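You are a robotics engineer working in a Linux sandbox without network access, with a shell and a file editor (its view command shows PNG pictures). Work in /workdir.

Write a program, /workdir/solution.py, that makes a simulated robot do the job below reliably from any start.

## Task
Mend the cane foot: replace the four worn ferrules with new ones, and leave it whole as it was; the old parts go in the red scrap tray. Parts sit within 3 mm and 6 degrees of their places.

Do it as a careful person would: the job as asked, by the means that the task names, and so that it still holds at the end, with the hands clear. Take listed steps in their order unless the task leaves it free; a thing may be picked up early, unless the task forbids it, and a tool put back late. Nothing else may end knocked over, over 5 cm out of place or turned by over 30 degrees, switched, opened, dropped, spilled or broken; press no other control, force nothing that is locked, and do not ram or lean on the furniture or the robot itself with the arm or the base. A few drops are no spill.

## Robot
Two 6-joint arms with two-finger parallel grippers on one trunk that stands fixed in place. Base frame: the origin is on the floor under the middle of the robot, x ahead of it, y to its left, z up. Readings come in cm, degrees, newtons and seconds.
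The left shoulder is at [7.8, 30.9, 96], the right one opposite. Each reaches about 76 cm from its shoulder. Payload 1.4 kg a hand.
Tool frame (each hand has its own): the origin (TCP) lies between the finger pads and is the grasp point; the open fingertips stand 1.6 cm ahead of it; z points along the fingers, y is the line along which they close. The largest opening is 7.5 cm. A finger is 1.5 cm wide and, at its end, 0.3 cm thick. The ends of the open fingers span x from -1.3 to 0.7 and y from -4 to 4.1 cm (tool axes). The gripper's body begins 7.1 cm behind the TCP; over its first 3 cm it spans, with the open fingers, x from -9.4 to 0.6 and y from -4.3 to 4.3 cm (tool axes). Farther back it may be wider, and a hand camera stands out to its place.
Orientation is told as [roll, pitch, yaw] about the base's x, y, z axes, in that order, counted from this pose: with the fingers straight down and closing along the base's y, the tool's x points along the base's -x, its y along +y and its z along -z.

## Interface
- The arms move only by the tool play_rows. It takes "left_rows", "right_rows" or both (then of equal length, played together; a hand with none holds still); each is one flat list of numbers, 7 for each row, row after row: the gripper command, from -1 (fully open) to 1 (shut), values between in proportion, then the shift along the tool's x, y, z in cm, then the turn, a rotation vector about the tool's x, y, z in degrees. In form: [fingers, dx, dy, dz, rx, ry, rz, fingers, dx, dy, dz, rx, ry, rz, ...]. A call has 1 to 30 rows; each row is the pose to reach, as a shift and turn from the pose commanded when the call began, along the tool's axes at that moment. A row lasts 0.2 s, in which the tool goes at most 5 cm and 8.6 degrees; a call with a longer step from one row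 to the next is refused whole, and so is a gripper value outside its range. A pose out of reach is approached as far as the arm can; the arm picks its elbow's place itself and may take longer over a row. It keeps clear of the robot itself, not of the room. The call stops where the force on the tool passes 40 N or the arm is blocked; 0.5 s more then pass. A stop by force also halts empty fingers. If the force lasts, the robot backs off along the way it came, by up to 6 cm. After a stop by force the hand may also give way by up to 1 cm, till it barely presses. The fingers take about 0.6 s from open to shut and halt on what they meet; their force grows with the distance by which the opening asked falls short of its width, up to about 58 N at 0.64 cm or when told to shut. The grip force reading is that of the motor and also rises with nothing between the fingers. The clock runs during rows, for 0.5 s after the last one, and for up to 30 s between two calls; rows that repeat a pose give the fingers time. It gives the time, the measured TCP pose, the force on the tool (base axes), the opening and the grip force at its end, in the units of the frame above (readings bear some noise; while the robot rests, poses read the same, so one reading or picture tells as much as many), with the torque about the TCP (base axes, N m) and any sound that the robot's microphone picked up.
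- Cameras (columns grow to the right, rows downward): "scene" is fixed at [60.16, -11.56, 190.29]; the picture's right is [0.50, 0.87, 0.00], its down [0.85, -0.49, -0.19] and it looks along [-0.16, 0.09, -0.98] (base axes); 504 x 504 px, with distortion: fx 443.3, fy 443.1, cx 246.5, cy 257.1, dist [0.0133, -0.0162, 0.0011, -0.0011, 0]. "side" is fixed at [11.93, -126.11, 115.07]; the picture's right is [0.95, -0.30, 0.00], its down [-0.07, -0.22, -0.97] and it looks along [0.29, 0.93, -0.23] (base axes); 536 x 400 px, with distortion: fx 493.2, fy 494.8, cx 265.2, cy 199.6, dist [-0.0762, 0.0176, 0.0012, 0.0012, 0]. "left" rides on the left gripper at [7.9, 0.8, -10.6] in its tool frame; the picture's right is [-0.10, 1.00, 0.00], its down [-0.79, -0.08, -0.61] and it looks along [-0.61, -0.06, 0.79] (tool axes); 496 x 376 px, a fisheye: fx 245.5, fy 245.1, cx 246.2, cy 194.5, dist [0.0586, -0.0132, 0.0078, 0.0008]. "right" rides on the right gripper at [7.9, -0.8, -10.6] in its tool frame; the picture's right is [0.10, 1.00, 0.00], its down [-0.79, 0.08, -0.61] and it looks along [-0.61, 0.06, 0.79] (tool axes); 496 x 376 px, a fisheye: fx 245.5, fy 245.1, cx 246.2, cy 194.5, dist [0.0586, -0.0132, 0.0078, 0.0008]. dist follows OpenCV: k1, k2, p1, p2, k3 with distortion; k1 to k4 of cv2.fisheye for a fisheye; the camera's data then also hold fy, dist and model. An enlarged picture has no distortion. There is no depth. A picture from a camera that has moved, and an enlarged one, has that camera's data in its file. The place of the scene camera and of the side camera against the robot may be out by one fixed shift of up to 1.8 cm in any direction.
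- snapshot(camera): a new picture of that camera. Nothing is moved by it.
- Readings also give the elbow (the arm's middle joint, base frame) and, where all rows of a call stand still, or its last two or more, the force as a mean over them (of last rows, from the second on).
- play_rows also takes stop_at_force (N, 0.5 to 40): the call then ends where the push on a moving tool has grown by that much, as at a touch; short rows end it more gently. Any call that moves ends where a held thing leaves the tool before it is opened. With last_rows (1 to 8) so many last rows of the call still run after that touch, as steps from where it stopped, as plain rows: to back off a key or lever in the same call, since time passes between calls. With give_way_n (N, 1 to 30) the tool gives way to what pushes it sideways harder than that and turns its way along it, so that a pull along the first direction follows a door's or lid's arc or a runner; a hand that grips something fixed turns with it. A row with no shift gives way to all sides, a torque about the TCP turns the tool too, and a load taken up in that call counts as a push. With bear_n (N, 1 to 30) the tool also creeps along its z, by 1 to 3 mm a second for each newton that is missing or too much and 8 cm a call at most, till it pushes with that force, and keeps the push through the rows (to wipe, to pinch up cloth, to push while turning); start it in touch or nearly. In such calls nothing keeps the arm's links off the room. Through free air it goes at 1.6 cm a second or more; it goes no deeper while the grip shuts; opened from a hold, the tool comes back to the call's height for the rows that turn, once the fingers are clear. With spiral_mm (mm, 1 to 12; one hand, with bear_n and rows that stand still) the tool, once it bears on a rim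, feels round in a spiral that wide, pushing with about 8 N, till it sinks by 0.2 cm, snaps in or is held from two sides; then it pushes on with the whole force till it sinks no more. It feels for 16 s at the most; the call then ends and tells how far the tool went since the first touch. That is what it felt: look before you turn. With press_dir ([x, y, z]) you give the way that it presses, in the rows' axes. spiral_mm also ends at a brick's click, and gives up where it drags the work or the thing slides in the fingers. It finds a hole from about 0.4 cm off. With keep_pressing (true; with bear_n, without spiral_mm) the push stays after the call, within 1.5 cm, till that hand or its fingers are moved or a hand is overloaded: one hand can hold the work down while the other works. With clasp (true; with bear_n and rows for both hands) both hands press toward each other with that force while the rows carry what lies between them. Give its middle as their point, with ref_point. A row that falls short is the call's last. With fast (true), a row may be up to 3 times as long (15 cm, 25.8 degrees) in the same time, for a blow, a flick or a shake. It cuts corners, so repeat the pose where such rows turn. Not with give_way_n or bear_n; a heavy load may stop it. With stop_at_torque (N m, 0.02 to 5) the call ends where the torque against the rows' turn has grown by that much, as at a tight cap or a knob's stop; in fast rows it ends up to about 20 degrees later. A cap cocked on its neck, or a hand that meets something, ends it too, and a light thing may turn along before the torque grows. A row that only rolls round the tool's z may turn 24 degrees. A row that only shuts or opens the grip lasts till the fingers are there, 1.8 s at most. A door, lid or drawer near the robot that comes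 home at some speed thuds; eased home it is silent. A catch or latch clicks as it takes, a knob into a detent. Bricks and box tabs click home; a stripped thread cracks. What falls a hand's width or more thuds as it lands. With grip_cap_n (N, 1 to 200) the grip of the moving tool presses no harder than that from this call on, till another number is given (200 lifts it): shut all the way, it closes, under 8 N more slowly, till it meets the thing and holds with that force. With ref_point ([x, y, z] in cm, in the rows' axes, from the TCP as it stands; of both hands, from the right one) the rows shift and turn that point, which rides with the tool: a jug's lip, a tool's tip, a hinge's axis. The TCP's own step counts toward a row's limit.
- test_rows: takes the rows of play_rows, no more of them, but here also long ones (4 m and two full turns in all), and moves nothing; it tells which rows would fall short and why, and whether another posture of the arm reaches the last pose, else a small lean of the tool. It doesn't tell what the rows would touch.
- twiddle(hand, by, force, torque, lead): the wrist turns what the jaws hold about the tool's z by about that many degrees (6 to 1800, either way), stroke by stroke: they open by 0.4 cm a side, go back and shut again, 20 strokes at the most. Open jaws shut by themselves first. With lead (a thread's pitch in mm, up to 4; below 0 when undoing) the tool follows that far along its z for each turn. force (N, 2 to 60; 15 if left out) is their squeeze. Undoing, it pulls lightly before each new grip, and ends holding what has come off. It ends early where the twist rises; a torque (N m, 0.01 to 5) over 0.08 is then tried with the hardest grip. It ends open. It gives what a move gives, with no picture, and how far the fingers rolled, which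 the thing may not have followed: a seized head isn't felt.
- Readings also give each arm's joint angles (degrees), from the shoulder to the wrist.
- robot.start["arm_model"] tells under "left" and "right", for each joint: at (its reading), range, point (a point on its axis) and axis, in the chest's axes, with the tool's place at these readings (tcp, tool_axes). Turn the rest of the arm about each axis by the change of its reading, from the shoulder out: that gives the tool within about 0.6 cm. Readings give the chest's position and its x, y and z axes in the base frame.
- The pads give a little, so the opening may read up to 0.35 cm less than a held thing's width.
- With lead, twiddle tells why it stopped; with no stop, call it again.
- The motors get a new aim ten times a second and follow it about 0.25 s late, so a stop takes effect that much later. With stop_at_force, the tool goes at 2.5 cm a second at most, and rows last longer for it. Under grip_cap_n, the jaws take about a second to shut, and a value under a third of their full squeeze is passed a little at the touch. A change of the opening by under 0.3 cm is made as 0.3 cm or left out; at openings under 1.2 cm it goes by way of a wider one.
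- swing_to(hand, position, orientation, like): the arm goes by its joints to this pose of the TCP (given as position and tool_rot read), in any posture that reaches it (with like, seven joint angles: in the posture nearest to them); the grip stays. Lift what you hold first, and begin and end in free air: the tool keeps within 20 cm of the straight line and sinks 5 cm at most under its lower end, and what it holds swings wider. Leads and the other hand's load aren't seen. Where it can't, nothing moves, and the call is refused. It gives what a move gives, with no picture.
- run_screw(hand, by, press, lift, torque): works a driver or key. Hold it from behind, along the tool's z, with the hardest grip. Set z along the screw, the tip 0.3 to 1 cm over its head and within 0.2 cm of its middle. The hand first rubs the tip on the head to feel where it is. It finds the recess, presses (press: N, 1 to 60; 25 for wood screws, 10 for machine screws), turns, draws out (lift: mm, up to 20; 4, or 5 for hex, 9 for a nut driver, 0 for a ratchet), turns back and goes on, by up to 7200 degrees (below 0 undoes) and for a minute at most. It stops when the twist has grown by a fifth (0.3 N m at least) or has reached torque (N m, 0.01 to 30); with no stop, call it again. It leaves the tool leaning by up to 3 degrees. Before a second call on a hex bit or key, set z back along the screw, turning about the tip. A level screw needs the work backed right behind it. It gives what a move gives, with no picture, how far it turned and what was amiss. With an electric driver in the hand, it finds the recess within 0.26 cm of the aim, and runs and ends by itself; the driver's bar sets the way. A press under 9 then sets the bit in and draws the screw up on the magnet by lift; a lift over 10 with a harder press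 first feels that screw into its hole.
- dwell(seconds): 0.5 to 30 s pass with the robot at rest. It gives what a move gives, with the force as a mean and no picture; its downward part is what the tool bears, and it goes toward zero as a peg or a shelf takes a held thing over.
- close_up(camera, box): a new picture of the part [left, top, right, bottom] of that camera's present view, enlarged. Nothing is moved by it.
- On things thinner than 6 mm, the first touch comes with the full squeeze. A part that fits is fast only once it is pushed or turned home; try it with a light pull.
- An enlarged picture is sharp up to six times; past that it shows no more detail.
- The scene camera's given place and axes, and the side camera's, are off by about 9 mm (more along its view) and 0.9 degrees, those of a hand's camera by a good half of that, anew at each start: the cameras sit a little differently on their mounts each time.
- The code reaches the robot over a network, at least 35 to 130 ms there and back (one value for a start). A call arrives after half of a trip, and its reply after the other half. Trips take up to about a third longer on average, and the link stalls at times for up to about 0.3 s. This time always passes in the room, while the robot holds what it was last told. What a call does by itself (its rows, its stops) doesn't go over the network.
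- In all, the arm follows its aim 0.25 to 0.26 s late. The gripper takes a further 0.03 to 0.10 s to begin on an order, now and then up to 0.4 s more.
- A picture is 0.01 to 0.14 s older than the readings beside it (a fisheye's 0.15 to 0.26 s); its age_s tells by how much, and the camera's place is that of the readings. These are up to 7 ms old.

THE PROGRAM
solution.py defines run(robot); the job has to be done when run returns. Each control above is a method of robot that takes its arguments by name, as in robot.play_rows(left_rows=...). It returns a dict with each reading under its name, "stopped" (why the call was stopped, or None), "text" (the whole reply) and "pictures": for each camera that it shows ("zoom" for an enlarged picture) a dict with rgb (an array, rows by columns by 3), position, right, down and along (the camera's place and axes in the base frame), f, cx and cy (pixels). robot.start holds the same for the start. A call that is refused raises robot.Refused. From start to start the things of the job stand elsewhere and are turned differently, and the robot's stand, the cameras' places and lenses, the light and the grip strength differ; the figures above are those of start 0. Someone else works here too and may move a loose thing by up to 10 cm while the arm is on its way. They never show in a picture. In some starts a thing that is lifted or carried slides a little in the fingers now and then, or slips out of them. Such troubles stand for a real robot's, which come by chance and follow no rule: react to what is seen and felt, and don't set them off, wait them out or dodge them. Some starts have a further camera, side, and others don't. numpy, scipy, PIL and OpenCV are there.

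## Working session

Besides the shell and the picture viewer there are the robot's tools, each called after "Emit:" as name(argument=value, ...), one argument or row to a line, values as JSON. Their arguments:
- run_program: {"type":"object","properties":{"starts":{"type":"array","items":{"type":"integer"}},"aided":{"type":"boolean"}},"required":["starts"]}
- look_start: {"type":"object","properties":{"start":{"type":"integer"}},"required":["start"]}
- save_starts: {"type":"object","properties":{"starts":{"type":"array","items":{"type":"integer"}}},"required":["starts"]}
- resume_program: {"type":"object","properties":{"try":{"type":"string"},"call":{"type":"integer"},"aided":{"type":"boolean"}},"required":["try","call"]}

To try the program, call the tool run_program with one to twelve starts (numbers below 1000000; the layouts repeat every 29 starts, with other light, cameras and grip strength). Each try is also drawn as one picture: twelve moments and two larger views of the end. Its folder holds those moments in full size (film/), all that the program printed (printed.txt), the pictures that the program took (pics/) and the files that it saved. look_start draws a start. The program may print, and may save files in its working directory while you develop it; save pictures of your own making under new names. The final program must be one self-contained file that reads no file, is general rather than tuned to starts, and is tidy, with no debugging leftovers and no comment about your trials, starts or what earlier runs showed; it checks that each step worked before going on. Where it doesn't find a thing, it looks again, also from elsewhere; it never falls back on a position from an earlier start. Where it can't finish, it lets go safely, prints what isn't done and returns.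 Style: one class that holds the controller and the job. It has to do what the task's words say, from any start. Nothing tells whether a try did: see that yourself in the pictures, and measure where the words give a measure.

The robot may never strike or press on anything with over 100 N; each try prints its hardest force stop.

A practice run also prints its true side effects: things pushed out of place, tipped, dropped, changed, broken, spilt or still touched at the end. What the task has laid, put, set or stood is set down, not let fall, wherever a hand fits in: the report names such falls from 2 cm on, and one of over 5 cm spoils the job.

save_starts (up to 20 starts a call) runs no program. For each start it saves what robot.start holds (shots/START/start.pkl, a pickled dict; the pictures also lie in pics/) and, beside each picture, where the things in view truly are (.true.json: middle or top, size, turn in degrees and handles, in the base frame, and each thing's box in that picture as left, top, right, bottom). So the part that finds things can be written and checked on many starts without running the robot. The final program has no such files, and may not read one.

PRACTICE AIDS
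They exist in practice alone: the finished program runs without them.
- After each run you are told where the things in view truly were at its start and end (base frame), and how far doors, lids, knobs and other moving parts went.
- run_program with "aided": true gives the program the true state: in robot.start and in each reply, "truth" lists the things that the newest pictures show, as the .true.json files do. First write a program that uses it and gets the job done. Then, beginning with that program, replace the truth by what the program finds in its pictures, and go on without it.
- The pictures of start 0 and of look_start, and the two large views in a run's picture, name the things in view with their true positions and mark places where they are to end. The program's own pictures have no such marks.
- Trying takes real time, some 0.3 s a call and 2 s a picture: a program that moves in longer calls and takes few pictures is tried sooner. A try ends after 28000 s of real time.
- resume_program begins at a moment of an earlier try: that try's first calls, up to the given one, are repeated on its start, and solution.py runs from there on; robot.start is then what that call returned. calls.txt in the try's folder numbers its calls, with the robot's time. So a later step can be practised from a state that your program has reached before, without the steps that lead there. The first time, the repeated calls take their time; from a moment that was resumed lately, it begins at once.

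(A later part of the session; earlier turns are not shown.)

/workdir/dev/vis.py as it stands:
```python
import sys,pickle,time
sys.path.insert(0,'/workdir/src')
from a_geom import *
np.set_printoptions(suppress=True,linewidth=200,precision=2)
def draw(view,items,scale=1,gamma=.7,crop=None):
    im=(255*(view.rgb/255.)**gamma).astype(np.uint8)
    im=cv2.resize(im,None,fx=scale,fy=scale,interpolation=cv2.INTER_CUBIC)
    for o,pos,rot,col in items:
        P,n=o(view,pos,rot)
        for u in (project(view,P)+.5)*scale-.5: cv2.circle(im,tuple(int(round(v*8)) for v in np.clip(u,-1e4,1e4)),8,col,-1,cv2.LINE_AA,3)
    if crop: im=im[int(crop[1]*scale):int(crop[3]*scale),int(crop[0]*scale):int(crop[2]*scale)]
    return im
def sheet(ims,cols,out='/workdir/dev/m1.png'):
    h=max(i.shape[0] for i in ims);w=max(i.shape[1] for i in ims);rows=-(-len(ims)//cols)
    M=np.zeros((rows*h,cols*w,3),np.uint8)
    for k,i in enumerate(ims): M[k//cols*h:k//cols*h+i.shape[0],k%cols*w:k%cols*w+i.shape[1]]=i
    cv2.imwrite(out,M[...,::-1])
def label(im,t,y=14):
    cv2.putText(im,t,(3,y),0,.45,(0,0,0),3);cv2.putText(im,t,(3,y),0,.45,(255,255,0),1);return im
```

Emit:
run_program(
  starts=[0,1,4,9,12,16],
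  aided=true,
)

```text
start 0: the program ran to its end; ended at 671 s after 440 calls; force stops 0; side effects: quad tip is still touched; picture: runs/008_start0/film.png
truly, at the start (base frame, cm): new ferrule middle [47.9, 19.8, 75.4], turned 174.0 degrees; new ferrule middle [51.4, 45.6, 75.4], turned 38.0 degrees; new ferrule middle [41.2, 43.3, 75.4], turned 124.0 degrees; new ferrule middle [60.8, -2.0, 75.4], turned -102.0 degrees; worn ferrule middle [42.5, -14.5, 84.4], turned -90.0 degrees; worn ferrule middle [54.5, -14.5, 84.4], turned -90.0 degrees; worn ferrule middle [42.5, -31.5, 84.4], turned -90.0 degrees; worn ferrule middle [54.5, -31.5, 84.4], turned -90.0 degrees; red scrap tray top [53.0, -44.5, 74.4], turned -90.0 degrees; peg board middle [48.9, 34.3, 75.3], turned -91.0 degrees; scrap tray middle [53.0, -44.5, 75.7], turned -90.0 degrees
truly, at the end (base frame, cm): new ferrule middle [47.9, 19.8, 75.4], turned 174.0 degrees; new ferrule middle [51.4, 45.6, 75.4], turned 38.0 degrees; new ferrule middle [41.2, 43.3, 75.4], turned 124.0 degrees; new ferrule middle [21.3, -46.3, 101.8], turned 138.0 degrees; worn ferrule middle [52.2, -42.3, 76.4], turned -98.0 degrees; worn ferrule middle [59.8, -42.5, 76.4], turned -90.0 degrees; worn ferrule middle [46.2, -42.1, 76.4], turned -90.0 degrees; worn ferrule middle [55.8, -46.2, 76.4], turned -90.0 degrees; red scrap tray top [53.0, -44.5, 74.4], turned -90.0 degrees; peg board middle [48.9, 34.3, 75.3], turned -91.0 degrees; scrap tray middle [53.0, -44.5, 75.7], turned -90.0 degrees
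7 -31.28  88.7 ] d [-0.2  -0.05 -0.01] axis [0.19 0.05 0.98]
      fit#424 rod 0.86 at [ 42.98 -30.83  84.82] d [ 0.62  0.57 -0.13] axis [ 0.04 -0.03  1.  ]
    425 t651 r at [ 41.03 -31.76  88.17] t 71 az 23 miss [-1.22  0.15 -0.5 ] F [-0.3, 0.7, 4.2] w 2.03
      fit#426 ferrule 0.36 at [ 41.59 -30.8   86.91] d [-0.18 -0.08  0.03] axis [ 0.1  -0.02  0.99]
      fit#426 rod 0.94 at [ 42.76 -31.32  84.72] d [-0.22 -0.49 -0.1 ] axis [ 0.01 -0.04  1.  ]
    427 t653 r at [ 40.98 -32.3   88.14] t 75 az 23 miss [-1.07  0.09 -0.34] F [0.4, -0.1, 5.1] w 2.03
      fit#428 ferrule 0.37 at [ 41.53 -31.35  86.96] d [-0.11 -0.04 -0.01] axis [ 0.04 -0.05  1.  ]
      fit#428 rod 0.89 at [ 42.84 -31.26  84.75] d [0.08 0.06 0.04] axis [-0.04 -0.07  1.  ]
    429 t656 r at [ 40.93 -31.88  88.25] t 78 az 23 miss [-1.1   0.51 -0.2 ] F [1.5, 0.7, 3.4] w 2.03
      fit#430 ferrule 0.40 at [ 41.46 -30.93  87.13] d [-0.08 -0.03 -0.01] axis [-0.01 -0.08  1.  ]
      fit#430 rod 0.85 at [ 42.73 -31.38  84.7 ] d [-0.11 -0.13 -0.05] axis [-0.07 -0.08  0.99]
    431 t658 r at [ 41.05 -32.11  88.09] t 80 az 23 miss [-0.85  0.39 -0.29] F [0.4, 0.6, 4.7] w 2.05
      fit#432 ferrule 0.38 at [ 41.74 -31.15  87.02] d [0.12 0.03 0.02] axis [-0.05 -0.09  0.99]
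      fit#432 rod 0.80 at [ 42.83 -31.39  84.72] d [ 0.1  -0.01  0.03] axis [-0.08 -0.07  0.99]
    433 t660 r at [ 41.46 -32.33  88.31] t 80 az 23 miss [-0.41  0.19 -0.08] F [-0.1, 0.2, 4.1] w 2.03
      fit#434 ferrule 0.39 at [ 42.45 -31.23  87.25] d [0.31 0.12 0.06] axis [-0.04 -0.08  1.  ]
      fit#434 rod 0.84 at [ 42.78 -31.39  84.72] d [-0.05 -0.   -0.  ] axis [-0.11 -0.08  0.99]
    435 t663 r at [ 41.08 -32.54  88.45] t 82 az 23 miss [-0.29  0.12  0.2 ] F [2.3, -0.2, 5.9] w 2.03
      fit#436 ferrule 0.42 at [ 42.57 -31.27  87.55] d [0.43 0.17 0.11] axis [-0.08 -0.09  0.99]
      fit#436 rod 0.80 at [ 42.72 -31.41  84.6 ] d [-0.05 -0.02 -0.13] axis [-0.08 -0.08  0.99]
    437 t665 r at [ 40.55 -32.74  88.21] t 81 az 22 miss [-0.42  0.09  0.16] F [0.8, -0.2, 4.8] w 2.03
      fit#438 ferrule 0.29 at [ 42.05 -31.51  87.33] d [ 0. -0.  0.] axis [-0.07 -0.08  0.99]
Trying again, since the ferrule in the hand is not to be seen
recover #438 t665
    439 t667 r at [ 40.51 -32.76  92.82] t 80 az 22 miss [-0.04 -0.02  0.61] F [-0.2, 0.0, -5.0] w 2.05 touch
    440 t671 r at [ 22.19 -45.92 103.61] t 16 az -45 miss [ 0.89 -0.61  1.03] F [-0.2, 1.0, -4.3] w 2.03
['bare', 'bare', 'bare', 'bare']
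END calls 440 t 671 cpu 118 wall 2171

start 1: the program ran to its end; ended at 2281 s after 1489 calls; force stops 0; side effects: none; picture: runs/008_start1/film.png
truly, at the start (base frame, cm): new ferrule middle [42.3, 17.0, 75.4], turned -179.0 degrees; new ferrule middle [44.5, 47.8, 76.1], turned 104.0 degrees; new ferrule middle [51.6, 19.8, 75.4], turned -137.0 degrees; new ferrule middle [53.4, 54.0, 75.4], turned 108.0 degrees; worn ferrule middle [42.5, -4.5, 84.4], turned -90.0 degrees; worn ferrule middle [54.5, -4.5, 84.4], turned -90.0 degrees; worn ferrule middle [42.5, -21.5, 84.4], turned -90.0 degrees; worn ferrule middle [54.5, -21.5, 84.4], turned -90.0 degrees; red scrap tray top [58.4, -27.1, 74.4], turned -76.0 degrees; scrap tray middle [58.4, -27.1, 75.7], turned -76.0 degrees; peg board middle [52.4, 42.8, 75.3], turned -71.0 degrees
truly, at the end (base frame, cm): new ferrule middle [47.7, -45.8, 76.0], turned -72.0 degrees; new ferrule middle [44.5, 47.8, 76.1], turned 104.0 degrees; new ferrule middle [42.5, -21.5, 84.4], turned -171.0 degrees; new ferrule middle [53.4, 54.0, 75.4], turned 108.0 degrees; worn ferrule middle [58.5, -28.1, 76.4], turned -84.0 degrees; worn ferrule middle [54.1, -22.8, 76.4], turned -60.0 degrees; worn ferrule middle [53.1, -29.2, 76.4], turned -90.0 degrees; worn ferrule middle [63.8, -26.8, 76.4], turned -98.0 degrees; red scrap tray top [58.7, -26.9, 74.4], turned -77.0 degrees; peg board middle [52.4, 42.8, 75.3], turned -71.0 degrees

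    1465 t2243 r at [ 42.51 -21.16  85.05] t 17 az 15 miss [-0.05 -0.06  4.97] F [-5.4, -0.7, 32.7] w 3.04 touch
    1466 t2245 r at [ 42.53 -21.13  85.85] t 16 az 15 miss [0.02 0.03 0.  ] F [-8.5, -0.9, -1.8] w 3.04 touch
    1467 t2246 r at [ 42.58 -21.16  85.79] t 16 az 15 miss [ 0.07 -0.    0.74] F [-0.8, 1.5, 7.0] w 3.04 touch
    1469 t2249 r at [ 42.67 -20.66  91.06] t 12 az 15 miss [ 0.1  -0.    0.13] F [-7.0, -3.1, -1.4] w 7.46
      fit#1470 ferrule 0.67 at [ 42.76 -20.57  84.49] d [-0.17 -0.1  -0.12] axis [-0.05 -0.05  1.  ]
press_home #1470 t2249 [ 42.99 -20.54  84.41]
    1471 t2250 r at [ 42.51 -20.68  90.92] t 12 az 15 miss [-0.06 -0.02 -0.01] F [-7.4, -2.7, -2.3] w 7.46
      fit#1472 ferrule 0.68 at [ 42.91 -20.57  84.49] d [-0.02 -0.1  -0.62] axis [-0.05 -0.05  1.  ]
    1473 t2253 r at [ 42.35 -20.78  85.93] t 16 az 15 miss [-0.06 -0.02 -0.04] F [5.4, 1.9, 0.4] w 4.74
    1475 t2256 r at [ 42.5  -21.16  85.78] t 16 az 15 miss [ 0.04 -0.12  0.87] F [2.2, 1.7, 8.9] w 3.04 touch
    1476 t2257 r at [ 42.48 -21.03  85.73] t 16 az 15 miss [0.02 0.01 1.42] F [1.3, 0.3, 13.2] w 3.04 touch
    1477 t2259 r at [ 42.48 -21.03  85.68] t 16 az 15 miss [0.02 0.01 1.97] F [1.9, 0.2, 15.6] w 3.04 touch
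    1478 t2261 r at [ 42.53 -21.14  85.65] t 17 az 15 miss [ 0.07 -0.1   2.54] F [-0.3, 0.6, 17.6] w 3.04 touch
    1479 t2262 r at [ 42.5  -20.99  85.6 ] t 17 az 15 miss [0.04 0.05 3.09] F [-0.3, -1.7, 21.1] w 3.04 touch
    1480 t2264 r at [ 42.51 -21.04  85.55] t 17 az 15 miss [0.05 0.   3.64] F [-4.3, -1.0, 24.3] w 3.04 touch
    1481 t2267 r at [ 42.53 -21.14  85.5 ] t 18 az 15 miss [ 0.07 -0.1   4.19] F [-3.9, -0.7, 27.2] w 3.04 touch
    1482 t2269 r at [ 42.49 -21.04  85.31] t 17 az 15 miss [0.03 0.   4.6 ] F [-4.3, -1.1, 30.1] w 3.04 touch
    1483 t2271 r at [ 42.45 -21.15  85.06] t 17 az 15 miss [-0.01 -0.11  4.95] F [-6.4, -1.7, 32.1] w 3.04 touch
    1484 t2273 r at [ 42.47 -21.2   85.84] t 16 az 15 miss [ 0.02 -0.05 -0.02] F [-7.2, -0.8, -0.8] w 3.04 touch
    1485 t2274 r at [ 42.49 -21.18  85.79] t 17 az 15 miss [ 0.04 -0.03  0.73] F [1.0, 1.5, 7.5] w 3.04 touch
    1487 t2278 r at [ 42.68 -20.62  90.93] t 12 az 15 miss [0.11 0.04 0.  ] F [-6.9, -1.6, -1.8] w 7.46
      fit#1488 ferrule 0.65 at [ 42.81 -20.56  84.49] d [-0.12 -0.09 -0.13] axis [-0.05 -0.05  1.  ]
    1489 t2281 r at [ 21.4  -45.24 103.12] t 19 az -45 miss [0.08 0.08 0.54] F [3.4, -1.8, 3.6] w 7.46
['loose', 'bare', 'bare', 'bare']
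END calls 1489 t 2281 cpu 176 wall 6133

start 4: the program ran to its end; ended at 428 s after 270 calls; force stops 0; side effects: none; picture: runs/008_start4/film.png
truly, at the start (base frame, cm): new ferrule middle [8.9, 57.0, 76.0], turned 89.0 degrees; new ferrule middle [23.6, 62.5, 75.4], turned -174.0 degrees; new ferrule middle [22.0, 45.8, 75.4], turned -53.0 degrees; new ferrule middle [28.9, 29.8, 75.4], turned -102.0 degrees; worn ferrule middle [40.3, 19.8, 84.4], turned -45.0 degrees; worn ferrule middle [48.8, 28.3, 84.4], turned -45.0 degrees; worn ferrule middle [52.3, 7.8, 84.4], turned -45.0 degrees; worn ferrule middle [60.8, 16.3, 84.4], turned -45.0 degrees; red scrap tray top [56.1, 31.7, 74.4], turned -115.0 degrees; peg board middle [15.0, 52.3, 75.3], turned -41.0 degrees; scrap tray middle [56.1, 31.7, 75.7], turned -115.0 degrees; cane leaflet middle [66.1, 53.9, 87.3], turned -46.0 degrees
truly, at the end (base frame, cm): new ferrule middle [8.9, 57.0, 76.0], turned 89.0 degrees; new ferrule middle [23.6, 62.5, 75.4], turned -174.0 degrees; new ferrule middle [22.0, 45.8, 75.4], turned -53.0 degrees; new ferrule middle [28.9, 29.8, 75.4], turned -102.0 degrees; worn ferrule middle [57.9, 33.4, 76.4], turned -45.0 degrees; worn ferrule middle [52.7, 35.8, 76.4], turned -30.0 degrees; worn ferrule middle [52.3, 7.8, 84.4], turned -47.0 degrees; worn ferrule middle [60.8, 16.3, 84.4], turned -45.0 degrees; red scrap tray top [56.1, 31.7, 74.4], turned -115.0 degrees
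t#252 ferrule 0.95 at [58.21 34.05 75.43] d [0.21 0.38 0.15] axis [ 0.36  0.7  -0.62]
      fit#253 ferrule 0.98 at [23.65 63.21 74.55] d [ 0.32 -1.79 -0.73] axis [ 0.36 -0.92  0.14]
      fit#253 ferrule 0.81 at [23.7  63.1  74.47] d [ 0.37 -1.9  -0.81] axis [ 0.16  0.04 -0.99]
      fit#253 ferrule 0.97 at [23.65 63.24 74.48] d [ 0.32 -1.76 -0.8 ] axis [ 0.36 -0.93  0.1 ]
      fit#253 ferrule 0.96 at [23.76 62.32 75.82] d [-0.24  1.99  0.54] axis [ 0.36 -0.92  0.16]
      fit#253 ferrule 0.95 at [23.87 61.83 76.49] d [-0.13  1.5   1.21] axis [ 0.2  -0.05 -0.98]
      fit#253 ferrule 0.97 at [23.77 62.26 75.93] d [-0.23  1.92  0.65] axis [ 0.34 -0.92  0.18]
      fit#254 ferrule 0.55 at [54.93 10.46 74.86] d [-0.74 -1.54 -0.42] axis [-0.    0.07 -1.  ]
      fit#254 ferrule 0.55 at [54.76 11.28 74.92] d [-0.91 -0.72 -0.36] axis [-0.08 -0.74  0.67]
    258 t405 l at [ 20.68  45.21 102.32] t 18 az 45 miss [-0.64 -0.13 -0.24] F [1.2, -1.7, -1.1] w 4.98
      fit#260 ferrule 0.80 at [ 8.89 57.83 75.26] d [ 0.22 -0.17 -0.02] axis [0.99 0.06 0.16]
      fit#260 ferrule 0.94 at [ 8.88 57.79 75.25] d [ 0.21 -0.21 -0.03] axis [ 0.82 -0.21  0.54]
      fit#261 ferrule 0.96 at [29.06 30.36 74.75] d [ 0.39 -0.31 -0.53] axis [-0.6   0.79  0.13]
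      fit#261 ferrule 0.96 at [29.04 30.41 74.67] d [ 0.37 -0.25 -0.61] axis [-0.58  0.65  0.49]
   loose [([22.1, 46.1, 75.3], 'new'), ([23.7, 62.7, 75.3], 'new'), ([52.9, 36.3, 75.8], 'worn'), ([58.1, 33.9, 75.8], 'worn'), ([9.0, 57.4, 75.9], 'new'), ([29.1, 30.2, 75.2], 'new')] tray [55.89 31.77 73.78] board [49.67  7.33 73.78]
pull_off #261 t405 [52.56  8.14 84.18]
    262 t410 l at [51.82  7.97 90.39] t 24 az -23 miss [-0.33 -0.35 -0.21] F [-9.5, 5.2, -2.1] w 7.47
      fit#263 ferrule 0.90 at [52.75  7.97 84.34] d [ 0.19 -0.17  0.16] axis [-0.01 -0.04  1.  ]
    264 t412 l at [52.47  8.08 85.77] t 23 az -22 miss [ 0.15 -0.    0.01] F [-1.3, 1.8, 2.2] w 4.77
    266 t417 l at [52.31  7.74 86.08] t 20 az -23 miss [-0.1  -0.   -5.66] F [-11.8, 5.6, -22.6] w 3.08 touch
    267 t420 l at [52.36  7.83 86.07] t 20 az -23 miss [-0.05  0.09 -5.67] F [-11.8, 6.3, -22.5] w 3.08 touch
    268 t424 l at [52.33  7.78 86.08] t 20 az -23 miss [-0.08  0.04 -5.66] F [-7.7, 4.0, -22.2] w 3.08 touch
Trying again, since a worn ferrule doesn't come off
recover #268 t424
    270 t428 l at [ 22.76  16.07 102.45] t 18 az -40 miss [ 0.16 -0.03 -0.11] F [4.8, -1.0, 3.3] w 4.98
['bare', 'bare', 'worn', 'worn']
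END calls 270 t 428 cpu 104 wall 1199

start 9: the program ran to its end; ended at 206 s after 128 calls; force stops 0; side effects: quad worn is still touched; picture: runs/008_start9/film.png
truly, at the start (base frame, cm): new ferrule middle [58.5, 32.3, 76.6], turned -92.0 degrees; new ferrule middle [47.3, 19.7, 75.4], turned 76.0 degrees; new ferrule middle [52.1, 22.3, 75.4], turned 177.0 degrees; new ferrule middle [53.7, 6.3, 75.4], turned 174.0 degrees; worn ferrule middle [42.5, -14.5, 84.4], turned -90.0 degrees; worn ferrule middle [54.5, -14.5, 84.4], turned -90.0 degrees; worn ferrule middle [42.5, -31.5, 84.4], turned -90.0 degrees; worn ferrule middle [54.5, -31.5, 84.4], turned -90.0 degrees; red scrap tray top [60.3, -38.1, 74.4], turned 65.0 degrees; scrap tray middle [60.3, -38.1, 75.7], turned 65.0 degrees
truly, at the end (base frame, cm): new ferrule middle [58.5, 32.3, 76.6], turned -92.0 degrees; new ferrule middle [47.3, 19.7, 75.4], turned 76.0 degrees; new ferrule middle [52.1, 22.3, 75.4], turned 177.0 degrees; new ferrule middle [53.7, 6.3, 75.4], turned 174.0 degrees; worn ferrule middle [55.7, -39.8, 76.4], turned -82.0 degrees; worn ferrule middle [54.5, -14.5, 84.4], turned -90.0 degrees; worn ferrule middle [63.0, -40.1, 76.4], turned -90.0 degrees; worn ferrule middle [21.8, -44.9, 101.0], turned -134.0 degrees; red scrap tray top [60.3, -38.1, 74.4], turned 65.0 degrees
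7 74.09]
scrap #115 t177
    116 t187 r at [ 65.74 -35.92  83.97] t 40 az 15 miss [ 0.08  0.07 -0.01] F [-9.3, 1.4, -0.3] w 3.06
Trying again, since the scrap tray has been moved
recover #117 t187
    118 t188 r at [ 65.96 -35.93  87.24] t 40 az 15 miss [ 0.22 -0.01 -0.73] F [-1.9, 0.7, -2.9] w 3.06 touch
survey #118 t188
    119 t192 r at [ 21.21 -45.35 102.34] t 18 az -45 miss [-0.1  -0.02 -0.22] F [3.2, -2.3, 2.1] w 3.06
      fit#121 ferrule 0.90 at [47.41 19.62 75.29] d [ 0.07 -0.04 -0.3 ] axis [-0.88 -0.46  0.14]
      fit#121 ferrule 0.88 at [47.38 19.63 75.53] d [ 0.04 -0.03 -0.06] axis [-0.76 -0.46 -0.45]
      fit#121 ferrule 0.93 at [52.18 22.26 75.17] d [-0.15 -0.41 -0.41] axis [0.29 0.95 0.13]
      fit#121 ferrule 0.76 at [52.18 22.5  75.52] d [-0.16 -0.16 -0.06] axis [ 0.38  0.84 -0.38]
      fit#122 ferrule 0.90 at [54.01  6.19 74.86] d [ 0.01  0.19 -0.73] axis [ 0.35 -0.92  0.16]
      fit#122 ferrule 0.91 at [54.02  6.18 74.8 ] d [ 0.02  0.18 -0.78] axis [ 0.33 -0.91  0.25]
      fit#123 ferrule 0.95 at [58.78 32.46 75.36] d [ 0.12 -0.21 -0.23] axis [0.02 0.98 0.18]
      fit#123 ferrule 0.94 at [58.79 32.48 75.34] d [ 0.12 -0.19 -0.24] axis [0.01 0.98 0.2 ]
      fit#124 ferrule 0.65 at [ 63.76 -40.43  75.51] d [-0.58 -0.09 -0.08] axis [ 0.57 -0.82  0.12]
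      fit#124 ferrule 0.96 at [ 63.86 -40.52  75.5 ] d [-0.47 -0.19 -0.09] axis [0.01 0.   1.  ]
      fit#124 ferrule 0.96 at [ 63.88 -40.53  75.54] d [-0.46 -0.2  -0.04] axis [ 0.49 -0.77 -0.41]
      fit#124 ferrule 0.63 at [ 56.43 -40.17  75.58] d [-0.57 -0.17 -0.01] axis [ 0.49 -0.86  0.13]
      fit#124 ferrule 0.98 at [ 56.54 -40.27  75.55] d [-0.46 -0.27 -0.04] axis [0.01 0.   1.  ]
      fit#124 ferrule 0.97 at [ 56.56 -40.3   75.56] d [-0.44 -0.3  -0.03] axis [ 0.41 -0.79 -0.46]
   loose [([47.4, 19.6, 75.6], 'new'), ([52.1, 22.2, 75.5], 'new'), ([53.8, 6.3, 75.6], 'new'), ([58.3, 32.3, 76.8], 'new'), ([63.7, -40.2, 76.1], 'worn'), ([56.4, -40.0, 76.1], 'worn')] tray [ 60.73 -37.56  74.09] board [62.   33.67 74.09]
scrap #124 t192
    125 t201 r at [ 65.69 -35.95  84.26] t 40 az 15 miss [ 0.05 -0.03  0.28] F [-11.4, 2.0, 0.7] w 3.06
Trying again, since the scrap tray has been moved
recover #126 t201
    127 t202 r at [ 65.52 -35.95  87.13] t 40 az 15 miss [-0.17  0.   -1.13] F [0.3, 0.2, -3.7] w 3.06 touch
    128 t206 r at [ 21.26 -45.42 102.72] t 18 az -45 miss [-0.05 -0.09  0.16] F [3.1, -2.2, 2.6] w 3.06
['bare', 'bare', 'bare', 'worn']
END calls 128 t 206 cpu 59 wall 744

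start 12: the program ran to its end; ended at 688 s after 505 calls; force stops 0; side effects: quad tip is still touched; picture: runs/008_start12/film.png
truly, at the start (base frame, cm): new ferrule middle [47.0, 4.4, 75.4], turned -73.0 degrees; new ferrule middle [63.8, 3.3, 75.4], turned -136.0 degrees; new ferrule middle [46.1, 23.8, 76.0], turned -128.0 degrees; new ferrule middle [44.4, 44.6, 75.4], turned 148.0 degrees; worn ferrule middle [42.5, -14.5, 84.4], turned -90.0 degrees; worn ferrule middle [54.5, -14.5, 84.4], turned -90.0 degrees; worn ferrule middle [42.5, -31.5, 84.4], turned -90.0 degrees; worn ferrule middle [54.5, -31.5, 84.4], turned -90.0 degrees; red scrap tray top [57.9, -40.0, 74.4], turned -114.0 degrees; peg board middle [53.5, 29.1, 75.3], turned -59.0 degrees
truly, at the end (base frame, cm): new ferrule middle [20.6, -45.1, 101.8], turned 130.0 degrees; new ferrule middle [63.8, 3.3, 75.4], turned -136.0 degrees; new ferrule middle [46.1, 23.8, 76.0], turned -128.0 degrees; new ferrule middle [44.4, 44.6, 75.4], turned 148.0 degrees; worn ferrule middle [61.5, -44.1, 76.4], turned -114.0 degrees; worn ferrule middle [62.4, -37.4, 76.4], turned -57.0 degrees; worn ferrule middle [56.9, -42.0, 76.4], turned -92.0 degrees; worn ferrule middle [51.7, -39.4, 76.4], turned -105.0 degrees; red scrap tray top [57.9, -40.0, 74.4], turned -114.0 degrees; peg board middle [53.5, 29.1, 75.3], turned -59.0 degrees
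 4.7] w 1.91
      fit#487 ferrule 0.40 at [ 43.09 -31.9   87.2 ] d [-0.02  0.01 -0.16] axis [0.06 0.03 1.  ]
      fit#487 rod 0.81 at [ 42.85 -31.95  84.66] d [-0.07 -0.   -0.03] axis [0.06 0.04 1.  ]
    488 t666 r at [ 44.47 -32.56  87.51] t 61 az -23 miss [ 1.12 -0.08  1.55] F [-1.4, 1.9, 8.3] w 1.91 touch
      fit#489 ferrule 0.45 at [ 44.36 -31.99  86.61] d [ 0.02 -0.01  0.15] axis [-0.01  0.03  1.  ]
    490 t667 r at [ 44.48 -32.62  88.44] t 60 az -23 miss [ 0.01 -0.06 -0.03] F [-0.4, 0.4, -3.9] w 1.93 touch
    491 t670 r at [ 43.17 -32.52  88.15] t 57 az -23 miss [ 0.03 -0.06 -0.04] F [0.7, 1.6, 4.3] w 1.91
      fit#492 ferrule 0.41 at [ 42.95 -31.91  87.06] d [-0.01  0.01 -0.15] axis [0.06 0.03 1.  ]
      fit#492 rod 0.82 at [ 42.87 -31.94  84.63] d [ 0.02  0.01 -0.03] axis [0.06 0.04 1.  ]
    493 t672 r at [ 44.22 -32.59  87.56] t 61 az -23 miss [ 1.05 -0.07  1.64] F [-1.5, 0.7, 8.0] w 1.91 touch
      fit#494 ferrule 0.44 at [ 44.06 -32.    86.64] d [-0.03  0.    0.15] axis [-0.04  0.04  1.  ]
    495 t673 r at [ 44.33 -32.65  88.31] t 60 az -23 miss [ 0.11 -0.06 -0.16] F [-0.5, -0.3, -5.3] w 1.91 touch
    496 t676 r at [ 43.13 -32.6   88.12] t 55 az -23 miss [-0.1  -0.13 -0.03] F [-0.1, 1.0, 3.2] w 1.93
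      fit#497 ferrule 0.40 at [ 42.77 -31.97  87.08] d [-0.08  0.03 -0.14] axis [0.1  0.02 1.  ]
      fit#497 rod 0.75 at [ 42.9  -31.95  84.68] d [ 0.03 -0.01  0.05] axis [0.06 0.03 1.  ]
    498 t678 r at [ 43.27 -32.39  88.28] t 57 az -23 miss [-0.03  0.12 -0.07] F [-0.2, 0.9, 3.9] w 1.91
      fit#499 ferrule 0.39 at [ 42.92 -31.75  87.22] d [-0.07  0.02  0.01] axis [0.06 0.04 1.  ]
      fit#499 rod 0.82 at [ 42.92 -31.94  84.7 ] d [0.02 0.01 0.02] axis [0.06 0.04 1.  ]
    500 t680 r at [ 44.36 -32.5   87.54] t 61 az -24 miss [ 1.09 -0.11  1.58] F [-0.5, 1.8, 6.6] w 1.91 touch
      fit#501 ferrule 0.45 at [ 44.09 -31.83  86.59] d [ 0.01 -0.01  0.12] axis [0.02 0.03 1.  ]
    502 t682 r at [ 44.4  -32.59  88.44] t 61 az -24 miss [ 0.04 -0.09 -0.14] F [-0.1, -0.2, -4.8] w 1.91 touch
    503 t684 r at [ 43.28 -32.46  88.19] t 59 az -23 miss [-0.06  0.03 -0.07] F [1.3, 0.4, 3.7] w 1.91
Trying again, since a ferrule doesn't go onto its leg
recover #503 t684
    504 t685 r at [ 43.3  -32.61  92.26] t 59 az -23 miss [ 0.02 -0.15  0.07] F [0.4, 1.0, -4.7] w 1.91 touch
    505 t688 r at [ 21.33 -45.22 102.67] t 18 az -45 miss [0.01 0.11 0.12] F [0.0, 1.0, -4.5] w 1.91
['bare', 'bare', 'bare', 'bare']
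END calls 505 t 688 cpu 113 wall 2414

start 16: the program ran to its end; ended at 2262 s after 1461 calls; force stops 0; side effects: none; picture: runs/008_start16/film.png
truly, at the start (base frame, cm): new ferrule middle [51.2, 14.6, 75.4], turned 64.0 degrees; new ferrule middle [41.2, 18.4, 75.4], turned -106.0 degrees; new ferrule middle [54.5, 17.8, 75.4], turned 130.0 degrees; new ferrule middle [48.6, 31.1, 76.6], turned 115.0 degrees; worn ferrule middle [42.5, -9.5, 84.4], turned -90.0 degrees; worn ferrule middle [54.5, -9.5, 84.4], turned -90.0 degrees; worn ferrule middle [42.5, -26.5, 84.4], turned -90.0 degrees; worn ferrule middle [54.5, -26.5, 84.4], turned -90.0 degrees; red scrap tray top [61.0, -33.1, 74.4], turned -79.0 degrees; peg board middle [54.5, 31.4, 75.3], turned -73.0 degrees
truly, at the end (base frame, cm): new ferrule middle [52.2, 10.3, 75.4], turned -91.0 degrees; new ferrule middle [41.2, 18.4, 75.4], turned -106.0 degrees; new ferrule middle [42.5, -26.5, 84.4], turned 18.0 degrees; new ferrule middle [48.6, 31.1, 76.6], turned 115.0 degrees; worn ferrule middle [60.9, -34.5, 76.4], turned -92.0 degrees; worn ferrule middle [53.9, -29.3, 76.4], turned -53.0 degrees; worn ferrule middle [55.1, -35.5, 76.4], turned -83.0 degrees; worn ferrule middle [65.6, -30.7, 75.8], turned -101.0 degrees; red scrap tray top [61.0, -33.1, 74.4], turned -79.0 degrees
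 3.06 touch
    1437 t2225 r at [ 42.24 -26.36  85.19] t 14 az 7 miss [-0.01 -0.05  5.08] F [-9.1, -1.1, 32.0] w 3.06 touch
    1438 t2227 r at [ 42.26 -26.35  85.94] t 14 az 7 miss [ 0.02  0.01 -0.05] F [-8.4, -1.2, -2.7] w 3.06 touch
    1439 t2228 r at [ 42.29 -26.47  85.83] t 14 az 7 miss [ 0.05 -0.11  0.64] F [1.2, 0.7, 9.4] w 3.06 touch
    1441 t2231 r at [ 42.44 -26.27  91.11] t 12 az 8 miss [-0.04  0.01  0.11] F [0.8, -0.9, -3.4] w 7.47
      fit#1442 ferrule 0.70 at [ 42.66 -26.15  84.48] d [-0.25  0.28 -0.08] axis [-0.01 -0.01  1.  ]
press_home #1442 t2231 [ 42.91 -26.22  84.48]
    1443 t2232 r at [ 42.77 -26.17  91.05] t 13 az 8 miss [0.29 0.11 0.05] F [-0.5, -1.4, -0.4] w 7.47
      fit#1444 ferrule 0.69 at [ 42.92 -26.15  84.46] d [ 0.01  0.28 -0.6 ] axis [-0.02 -0.01  1.  ]
    1445 t2235 r at [ 42.36 -26.3   85.88] t 13 az 7 miss [-0.1  -0.08 -0.08] F [0.6, 0.1, 3.1] w 4.77
    1447 t2237 r at [ 42.43 -26.52  85.79] t 13 az 7 miss [-0.   -0.06  0.91] F [2.5, 0.9, 9.6] w 3.06 touch
    1448 t2238 r at [ 42.4  -26.42  85.78] t 13 az 7 miss [-0.03  0.04  1.5 ] F [3.0, 0.4, 13.7] w 3.06 touch
    1449 t2240 r at [ 42.42 -26.45  85.74] t 13 az 7 miss [-0.01  0.01  2.06] F [2.2, 0.6, 16.7] w 3.06 touch
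    1450 t2242 r at [ 42.44 -26.47  85.69] t 13 az 7 miss [ 0.01 -0.01  2.61] F [-0.3, 0.3, 20.5] w 3.06 touch
    1451 t2244 r at [ 42.45 -26.46  85.66] t 13 az 7 miss [0.02 0.   3.18] F [-0.6, -0.4, 22.5] w 3.06 touch
    1452 t2246 r at [ 42.44 -26.5   85.63] t 14 az 7 miss [ 0.01 -0.04  3.75] F [-2.1, 0.1, 25.9] w 3.06 touch
    1453 t2248 r at [ 42.44 -26.45  85.59] t 14 az 7 miss [0.01 0.01 4.31] F [-3.6, -0.5, 28.2] w 3.06 touch
    1454 t2250 r at [ 42.36 -26.52  85.22] t 14 az 7 miss [-0.07 -0.06  4.54] F [-6.5, 0.0, 29.0] w 3.06 touch
    1455 t2252 r at [ 42.34 -26.4   85.16] t 14 az 8 miss [-0.09  0.06  5.08] F [-6.2, -0.4, 33.3] w 3.06 touch
    1456 t2254 r at [ 42.37 -26.42  85.87] t 13 az 7 miss [ 0.03 -0.02 -0.09] F [-7.9, 0.8, -2.2] w 3.06 touch
    1457 t2256 r at [ 42.42 -26.39  85.81] t 13 az 7 miss [0.08 0.01 0.65] F [-0.3, -1.2, 7.6] w 3.06 touch
    1459 t2259 r at [ 42.3  -26.2   90.89] t 12 az 8 miss [-0.18  0.08 -0.11] F [0.2, -0.1, -3.8] w 7.45
      fit#1460 ferrule 0.69 at [ 42.73 -26.14  84.5 ] d [-0.18  0.29 -0.05] axis [-0.01 -0.01  1.  ]
    1461 t2262 r at [ 21.05 -45.01 102.52] t 18 az -45 miss [-0.26  0.31 -0.04] F [4.0, -1.7, 4.1] w 7.45
['loose', 'bare', 'bare', 'bare']
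END calls 1461 t 2262 cpu 62 wall 6321
```

```bash
cd /workdir; awk '/^fetch/{f=1} f' runs/008_start1/printed.txt | head -120 | cut -c1-150
```

```text
fetch #76 t105 [42.38 17.74 75.48] [ 42.99 -20.54  84.41]
plan_pick #76 t105 [42.38 17.74 75.48] [ 42.99 -20.54  84.41]
   -> left hold [-1.52  0.    1.18] [ 0.94 -0.   -0.34] cpu 0.7
    77 t115 l at [42.86 19.69 81.23] t 13 az -102 miss [ 0.08  0.25 -0.05] F [1.0, -1.3, 1.8] w 7.49
      fit#78 ferrule 0.91 at [42.11 17.17 75.01] d [-0.27 -0.56 -0.47] axis [0.25 0.96 0.14]
      fit#78 ferrule 0.57 at [42.1  17.26 74.91] d [-0.28 -0.47 -0.57] axis [-0.12  0.02 -0.99]
      fit#78 ferrule 0.91 at [42.1  17.15 74.98] d [-0.27 -0.58 -0.5 ] axis [0.25 0.96 0.13]
    79 t118 l at [42.52 18.7  75.89] t 12 az -105 miss [-0.03 -0.14  0.04] F [0.1, 0.7, 2.8] w 4.8
    81 t121 l at [42.39 18.79 80.29] t 12 az -105 miss [-0.19  0.11 -0.58] F [1.3, 0.5, -3.4] w 1.95
lay_down #81 t121 [ 42.99 -20.54  84.41]
    82 t125 l at [43.3   7.2  79.37] t 12 az -20 miss [-0.08 -0.06  0.05] F [0.4, 1.6, 2.6] w 1.95
    83 t127 l at [43.5   7.27 76.31] t 12 az -20 miss [0.12 0.01 0.19] F [0.6, -0.7, 2.3] w 1.95 touch
    85 t130 l at [43.45  7.36 81.98] t 12 az -20 miss [-0.06  0.13 -0.32] F [0.8, 0.4, -3.8] w 4.16
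fetch #85 t130 [45.    6.67 75.48] [ 42.99 -20.54  84.41]
plan_pick #85 t130 [45.    6.67 75.48] [ 42.99 -20.54  84.41]
   -> right hold [0.95 0.   1.5 ] [-0.82 -0.   -0.57] cpu 1.3
    86 t135 l at [ 21.37  45.29 102.86] t 19 az 45 miss [ 0.05 -0.02  0.28] F [4.9, 1.5, 2.8] w 4.16
    88 t143 r at [43.57  7.42 81.4 ] t -27 az 160 miss [0.   0.23 0.01] F [-4.7, -9.1, 0.9] w 7.46
      fit#89 ferrule 0.75 at [44.08  7.62 75.41] d [-0.92  0.95 -0.07] axis [-0.93  0.33  0.15]
      fit#89 ferrule 0.81 at [43.99  7.62 75.08] d [-1.01  0.95 -0.4 ] axis [-0.9   0.33  0.27]
    90 t145 r at [42.94  8.32 76.61] t -27 az 161 miss [0.29 0.2  0.28] F [-1.1, -5.3, 2.2] w 4.77
    91 t146 r at [42.78  8.17 76.48] t -27 az 161 miss [0.13 0.05 0.15] F [1.2, -0.3, 1.9] w 4.77 touch
    93 t149 r at [42.56  7.7  80.57] t -27 az 160 miss [-0.1  -0.31 -0.87] F [1.1, -1.2, -3.1] w 1.98
put_on #93 t149 [ 42.99 -20.54  84.41]
    94 t155 r at [ 42.06 -20.83  91.12] t 54 az 22 miss [-0.23 -0.09 -0.23] F [-0.8, 1.1, 3.1] w 1.98
      fit#95 ferrule 0.38 at [ 43.35 -20.62  89.32] d [ 0.62 -0.08 -0.29] axis [ 0.09 -0.01  1.  ]
      fit#95 rod 0.86 at [ 42.78 -20.8   86.5 ] d [-0.14 -0.32  1.09] axis [-0.03 -0.05  1.  ]
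    96 t158 r at [ 41.24 -21.16  90.73] t 61 az 22 miss [-0.01  0.   -0.04] F [-0.8, 0.2, 3.0] w 1.98
      fit#97 ferrule 0.40 at [ 42.71 -20.86  89.01] d [ 0.01 -0.02 -0.05] axis [ 0.02 -0.05  1.  ]
      fit#97 rod 0.84 at [ 42.56 -20.97  86.61] d [-0.23 -0.17  0.11] axis [-0.04 -0.04  1.  ]
    98 t161 r at [ 40.9  -21.26  90.77] t 64 az 22 miss [ 0.01  0.02 -0.07] F [-1.0, 0.5, 3.7] w 1.98
      fit#99 ferrule 0.36 at [ 42.47 -21.03  89.2 ] d [-0.    0.    0.06] axis [-0.09 -0.07  0.99]
      fit#99 rod 0.86 at [ 42.7  -20.87  86.55] d [ 0.15  0.1  -0.06] axis [0.1  0.01 1.  ]
    100 t165 r at [ 41.72 -20.83  91.08] t 52 az 23 miss [0.   0.08 0.1 ] F [-0.4, 1.4, 3.7] w 1.98
      fit#101 ferrule 0.35 at [ 42.94 -20.75  89.27] d [-0.01  0.    0.04] axis [ 0.04 -0.02  1.  ]
      fit#101 rod 0.82 at [ 42.69 -20.93  86.4 ] d [-0.01 -0.06 -0.15] axis [-0.03 -0.04  1.  ]
    102 t168 r at [ 41.29 -21.25  90.72] t 57 az 22 miss [ 0.  -0.1  0. ] F [-0.5, 0.4, 3.1] w 1.98
      fit#103 ferrule 0.35 at [ 42.62 -21.13  89.  ] d [-0.   -0.    0.01] axis [-0.05 -0.06  1.  ]
      fit#103 rod 0.87 at [ 42.6  -20.96  86.5 ] d [-0.1  -0.03  0.1 ] axis [-0.03 -0.04  1.  ]
    104 t171 r at [ 41.19 -21.1   90.82] t 55 az 22 miss [-0.03  0.05 -0.02] F [0.1, 1.1, 3.2] w 1.98
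      fit#105 ferrule 0.35 at [ 42.5  -20.99  89.07] d [ 0.01  0.01 -0.  ] axis [-0.03 -0.04  1.  ]
      fit#105 rod 0.83 at [ 42.59 -20.93  86.46] d [-0.    0.02 -0.04] axis [-0.03 -0.05  1.  ]
    106 t172 r at [ 42.08 -20.89  90.02] t 58 az 22 miss [0.89 0.21 1.61] F [-4.9, -0.8, 8.7] w 1.98 touch
      fit#107 ferrule 0.40 at [ 43.5  -20.74  88.36] d [ 0.02  0.01 -0.  ] axis [-0.15 -0.09  0.98]
    108 t174 r at [ 42.06 -20.94  91.51] t 59 az 22 miss [-0.02 -0.05  0.37] F [1.0, 0.7, -3.9] w 1.98 touch
    109 t177 r at [ 41.34 -21.    90.92] t 51 az 23 miss [0.04 0.08 0.03] F [-1.2, 0.7, 3.4] w 1.98
      fit#110 ferrule 0.36 at [ 42.61 -20.91  89.07] d [0.05 0.03 0.  ] axis [0.06 0.   1.  ]
      fit#110 rod 0.83 at [ 42.72 -20.88  86.36] d [ 0.13  0.05 -0.1 ] axis [-0.03 -0.04  1.  ]
    111 t180 r at [ 41.17 -21.17  90.5 ] t 57 az 22 miss [-0.07 -0.03 -0.16] F [-0.3, 1.0, 3.3] w 1.98
      fit#112 ferrule 0.36 at [ 42.58 -20.99  88.77] d [ 0.01  0.01 -0.01] axis [-0.01 -0.04  1.  ]
      fit#112 rod 0.91 at [ 42.6  -20.95  86.49] d [-0.12 -0.07  0.13] axis [-0.03 -0.04  1.  ]
    113 t182 r at [ 42.06 -21.02  90.02] t 60 az 22 miss [0.89 0.15 1.59] F [-5.9, 0.3, 10.5] w 1.98 touch
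      fit#114 ferrule 0.37 at [ 43.6 -20.8  88.3] d [ 0.01 -0.   -0.08] axis [-0.04 -0.03  1.  ]
    115 t184 r at [ 42.02 -21.05  91.66] t 60 az 22 miss [-0.04 -0.03  0.41] F [1.1, 0.8, -4.5] w 1.98 touch
    116 t186 r at [ 41.04 -21.23  90.93] t 59 az 22 miss [0.01 0.01 0.11] F [-1.6, 1.1, 4.3] w 1.98
      fit#117 ferrule 0.39 at [ 42.56 -21.01  89.27] d [0.01 0.01 0.08] axis [-0.03 -0.04  1.  ]
      fit#117 rod 0.82 at [ 42.61 -20.95  86.58] d [0.   0.   0.08] axis [-0.04 -0.05  1.  ]
    118 t188 r at [ 41.93 -21.09  90.03] t 62 az 22 miss [0.89 0.14 1.59] F [-3.9, -0.6, 9.3] w 1.98 touch
      fit#119 ferrule 0.40 at [ 43.53 -20.84  88.43] d [ 0.01  0.   -0.05] axis [-0.05 -0.04  1.  ]
    120 t190 r at [ 41.97 -21.15  91.63] t 63 az 22 miss [ 0.04 -0.06  0.41] F [1.1, 0.8, -3.2] w 1.98 touch
    121 t192 r at [ 40.85 -21.33  90.67] t 61 az 22 miss [-0.08 -0.05 -0.14] F [-1.2, 1.0, 3.8] w 1.98
      fit#122 ferrule 0.40 at [ 42.33 -21.11  89.11] d [-0.06 -0.03  0.08] axis [-0.09 -0.08  0.99]
      fit#122 rod 0.82 at [ 42.49 -20.96  86.62] d [-0.11 -0.01  0.05] axis [-0.04 -0.04  1.  ]
    123 t194 r at [ 41.77 -21.16  90.02] t 65 az 22 miss [0.92 0.17 1.65] F [-3.4, 0.5, 8.5] w 1.98 touch
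      fit#124 ferrule 0.40 at [ 43.37 -20.9   88.54] d [ 0.02  0.02 -0.02] axis [-0.07 -0.04  1.  ]
    125 t195 r at [ 41.75 -21.21  91.63] t 66 az 22 miss [-0.02 -0.05  0.49] F [1.2, 1.7, -4.3] w 1.98 touch
    126 t198 r at [ 40.79 -21.27  90.79] t 63 az 22 miss [-0.01  0.02  0.04] F [-0.4, 0.6, 3.2] w 1.98
Trying again, since a ferrule doesn't go onto its leg
recover #126 t198
survey #126 t198
    127 t202 r at [ 21.24 -45.28 102.31] t 18 az -45 miss [-0.08  0.04 -0.27] F [-2.3, 2.5, -3.8] w 1.98
      fit#129 ferrule 0.82 at [44.18 48.65 75.34] d [-0.15 -0.02 -0.18] axis [-0.21  0.97  0.11]
      fit#129 ferrule 0.66 at [44.02 48.98 75.6 ] d [-0.32  0.32  0.08] axis [0.02 0.02 1.  ]
      fit#129 ferrule 0.95 at [44.17 48.65 75.26] d [-0.16 -0.02 -0.25] axis [-0.19  0.9  -0.4 ]
      fit#130 ferrule 0.93 at [53.   54.69 75.01] d [-0.67  0.02 -0.51] axis [0.89 0.44 0.12]
      fit#130 ferrule 0.79 at [53.26 54.72 75.28] d [-0.41  0.06 -0.23] axis [ 0.78  0.53 -0.33]
      fit#131 ferrule 0.88 at [51.58 20.65 75.19] d [-0.09 -0.01 -0.32] axis [-0.48  0.87  0.12]
      fit#131 ferrule 0.52 at [52.05 20.25 75.45] d [ 0.38 -0.41 -0.06] axis [-0.    0.01 -1.  ]
      fit#131 ferrule 0.87 at [51.6  20.62 75.27] d [-0.07 -0.05 -0.25] axis [-0.48  0.88 -0.06]
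      fit#132 ferrule 0.91 at [ 64.37 -26.11  75.35] d [-0.3  -0.11 -0.17] axis [-0.    0.02  1.  ]
      fit#132 ferrule 0.67 at [ 64.38 -25.92  75.33] d [-0.29  0.08 -0.18] axis [ 0.22 -0.77 -0.6 ]
      fit#132 ferrule 0.91 at [ 59.03 -27.46  75.34] d [-0.64  0.2  -0.17] axis [-0.    0.03  1.  ]
      fit#132 ferrule 0.79 at [ 59.06 -27.45  75.27] d [-0.6   0.22 -0.24] axis [ 0.11 -0.7  -0.71]
      fit#132 ferrule 0.55 at [ 53.01 -29.31  75.58] d [-1.32 -0.64  0.07] axis [0.94 0.31 0.13]
      fit#132 ferrule 0.93 at [ 53.68 -28.61  75.41] d [-0.65  0.06 -0.1 ] axis [-0.    0.02  1.  ]
      fit#132 ferrule 0.93 at [ 53.69 -28.68  75.38] d [-0.64 -0.01 -0.14] axis [ 0.07 -0.66 -0.75]
      fit#133 ferrule 0.59 at [47.06 62.99 75.72] d [-0.28  0.66  0.21] axis [-0.09  0.99  0.14]
      fit#133 ferrule 0.60 at [47.09 62.81 75.65] d [-0.24  0.47  0.13] axis [ 0.01 -0.94 -0.35]
    134 t211 l at [ 27.68  29.72 102.27] t 17 az -2 miss [ 0.02 -0.28 -0.31] F [0.7, 1.9, 2.2] w 4.16
    135 t212 r at [ 24.57 -40.8  102.55] t 18 az -30 miss [-0.19  0.03 -0.03] F [-2.5, -0.4, -4.3] w 1.98
      fit#137 ferrule 0.81 at [44.15 48.74 75.01] d [ 0.15 -1.92 -0.51] axis [-0.21  0.97  0.11]
      fit#137 ferrule 0.71 at [43.93 49.18 75.21] d [-0.07 -1.49 -0.3 ] axis [ 0.04 -0.05  1.  ]
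      fit#137 ferrule 0.95 at [44.15 48.71 75.04] d [ 0.15 -1.95 -0.47] axis [-0.19  0.9  -0.39]
      fit#138 ferrule 0.57 at [47.13 63.01 75.62] d [0.13 0.68 0.1 ] axis [-0.01  0.99  0.15]
      fit#138 ferrule 0.58 at [47.1  62.81 75.64] d [0.1  0.48 0.13] axis [ 0.01 -0.94 -0.35]
    139 t216 l at [ 20.97  45.1  102.53] t 18 az 46 miss [-0.35 -0.21 -0.05] F [1.1, -1.4, -2.7] w 4.16
    140 t218 r at [ 21.42 -45.4  102.62] t 18 az -45 miss [ 0.1  -0.08  0.04] F [-0.4, 2.7, -2.5] w 1.98
      fit#142 ferrule 0.59 at [47.06 63.   75.67] d [0.06 0.66 0.16] axis [-0.09  0.99  0.15]
      fit#142 ferrule 0.63 at [47.1  62.8  75.64] d [0.1  0.47 0.12] axis [ 0.01 -0.93 -0.36]
    143 t223 l at [ 33.52   6.66 100.21] t 6 az -41 miss [-0.06 -0.2   0.2 ] F [-5.2, 5.4, -4.1] w 4.16
      fit#146 ferrule 0.54 at [ 43.06 -10.87  76.07] d [ 0.73 -0.2   0.56] axis [-0.19  0.97  0.13]
      fit#146 ferrule 0.57 at [ 42.76 -11.37  75.81] d [ 0.43 -0.7   0.3 ] axis [ 0.38 -0.78 -0.49]
      fit#150 ferrule 0.85 at [ 62.22 -23.81  75.98] d [ 0.89 -1.15  0.46] axis [ 0.7  -0.7   0.11]
      fit#150 ferrule 0.94 at [ 63.44 -25.02  74.85] d [ 2.1  -2.35 -0.66] axis [-0.01 -0.    1.  ]
      fit#150 ferrule 0.90 at [ 62.64 -24.25  75.65] d [ 1.31 -1.58  0.14] axis [ 0.68 -0.68  0.28]
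   loose [([44.2, 48.4, 76.2], 'new'), ([53.0, 54.5, 75.5], 'new'), ([51.6, 20.6, 75.5], 'new'), ([64.3, -25.9, 76.0], 'worn'), ([59.0, -27.2, 76.0], 
put_on #150 t223 [ 42.99 -20.54  84.41]
    151 t232 l at [ 21.2   45.66 102.77] t 18 az 47 miss [-0.12  0.35  0.19] F [3.6, 1.2, 3.9] w 4.16
    152 t235 r at [ 41.39 -20.52  91.49] t 60 az 23 miss [-0.01  0.12  0.07] F [-0.3, 0.2, 4.5] w 1.98
      fit#153 ferrule 0.43 at [ 42.95 -20.26  89.96] d [0.02 0.02 0.03] axis [0. 0. 1.]
      fit#153 rod 0.85 at [ 42.6  -20.53  86.65] d [-0.33 -0.05  1.23] axis [-0.03 -0.05  1.  ]
    154 t238 r at [ 40.95 -20.91  90.74] t 64 az 22 miss [ 0.05  0.01 -0.  ] F [-0.4, 0.8, 4.1] w 1.98
      fit#155 ferrule 0.41 at [ 42.6  -20.59  89.24] d [ 0.03  0.01 -0.01] axis [-0.03 -0.05  1.  ]
      fit#155 rod 0.84 at [ 42.74 -20.85  86.52] d [ 0.14 -0.33 -0.12] axis [0.1  0.01 0.99]
    156 t241 r at [ 41.67 -20.97  90.96] t 55 az 23 miss [0.08 0.04 0.12] F [-0.8, 0.8, 3.3] w 1.98
      fit#157 ferrule 0.41 at [ 43.06 -20.74  89.21] d [0.01 0.01 0.  ] axis [0.09 0.01 1.  ]
      fit#157 rod 0.81 at [ 42.64 -20.92  86.42] d [-0.1  -0.06 -0.1 ] axis [-0.03 -0.04  1.  ]
    158 t244 r at [ 40.94 -21.31  90.5 ] t 63 az 22 miss [ 0.01 -0.01 -0.04] F [0.6, 1.1, 4.5] w 1.98
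      fit#159 ferrule 0.41 at [ 42.59 -21.    88.98] d [ 0.02  0.01 -0.01] axis [-0.03 -0.04  1.  ]
      fit#159 rod 0.84 at [ 42.79 -20.88  86.51] d [0.15 0.04 0.08] axis [0.1  0.02 0.99]
```

```bash
cd /workdir; python dev/lg.py 4 350 008_start1 78 89 95 -95 105 107 -107 155 008_start12 487 -487 008_start0 426 -426 && echo ok
```

```text
Traceback (most recent call last):
  File "/workdir/dev/lg.py", line 27, in <module>
    if '_' in a: V,F,P=load(a)
                       ~~~~^^^
  File "/workdir/dev/lg.py", line 7, in load
    L=pickle.load(open(f'/workdir/runs/{run}/log.pkl','rb'))
                  ~~~~^^^^^^^^^^^^^^^^^^^^^^^^^^^^^^^^^^^^^
FileNotFoundError: [Errno 2] No such file or directory: '/workdir/runs/008_start1/log.pkl'
```

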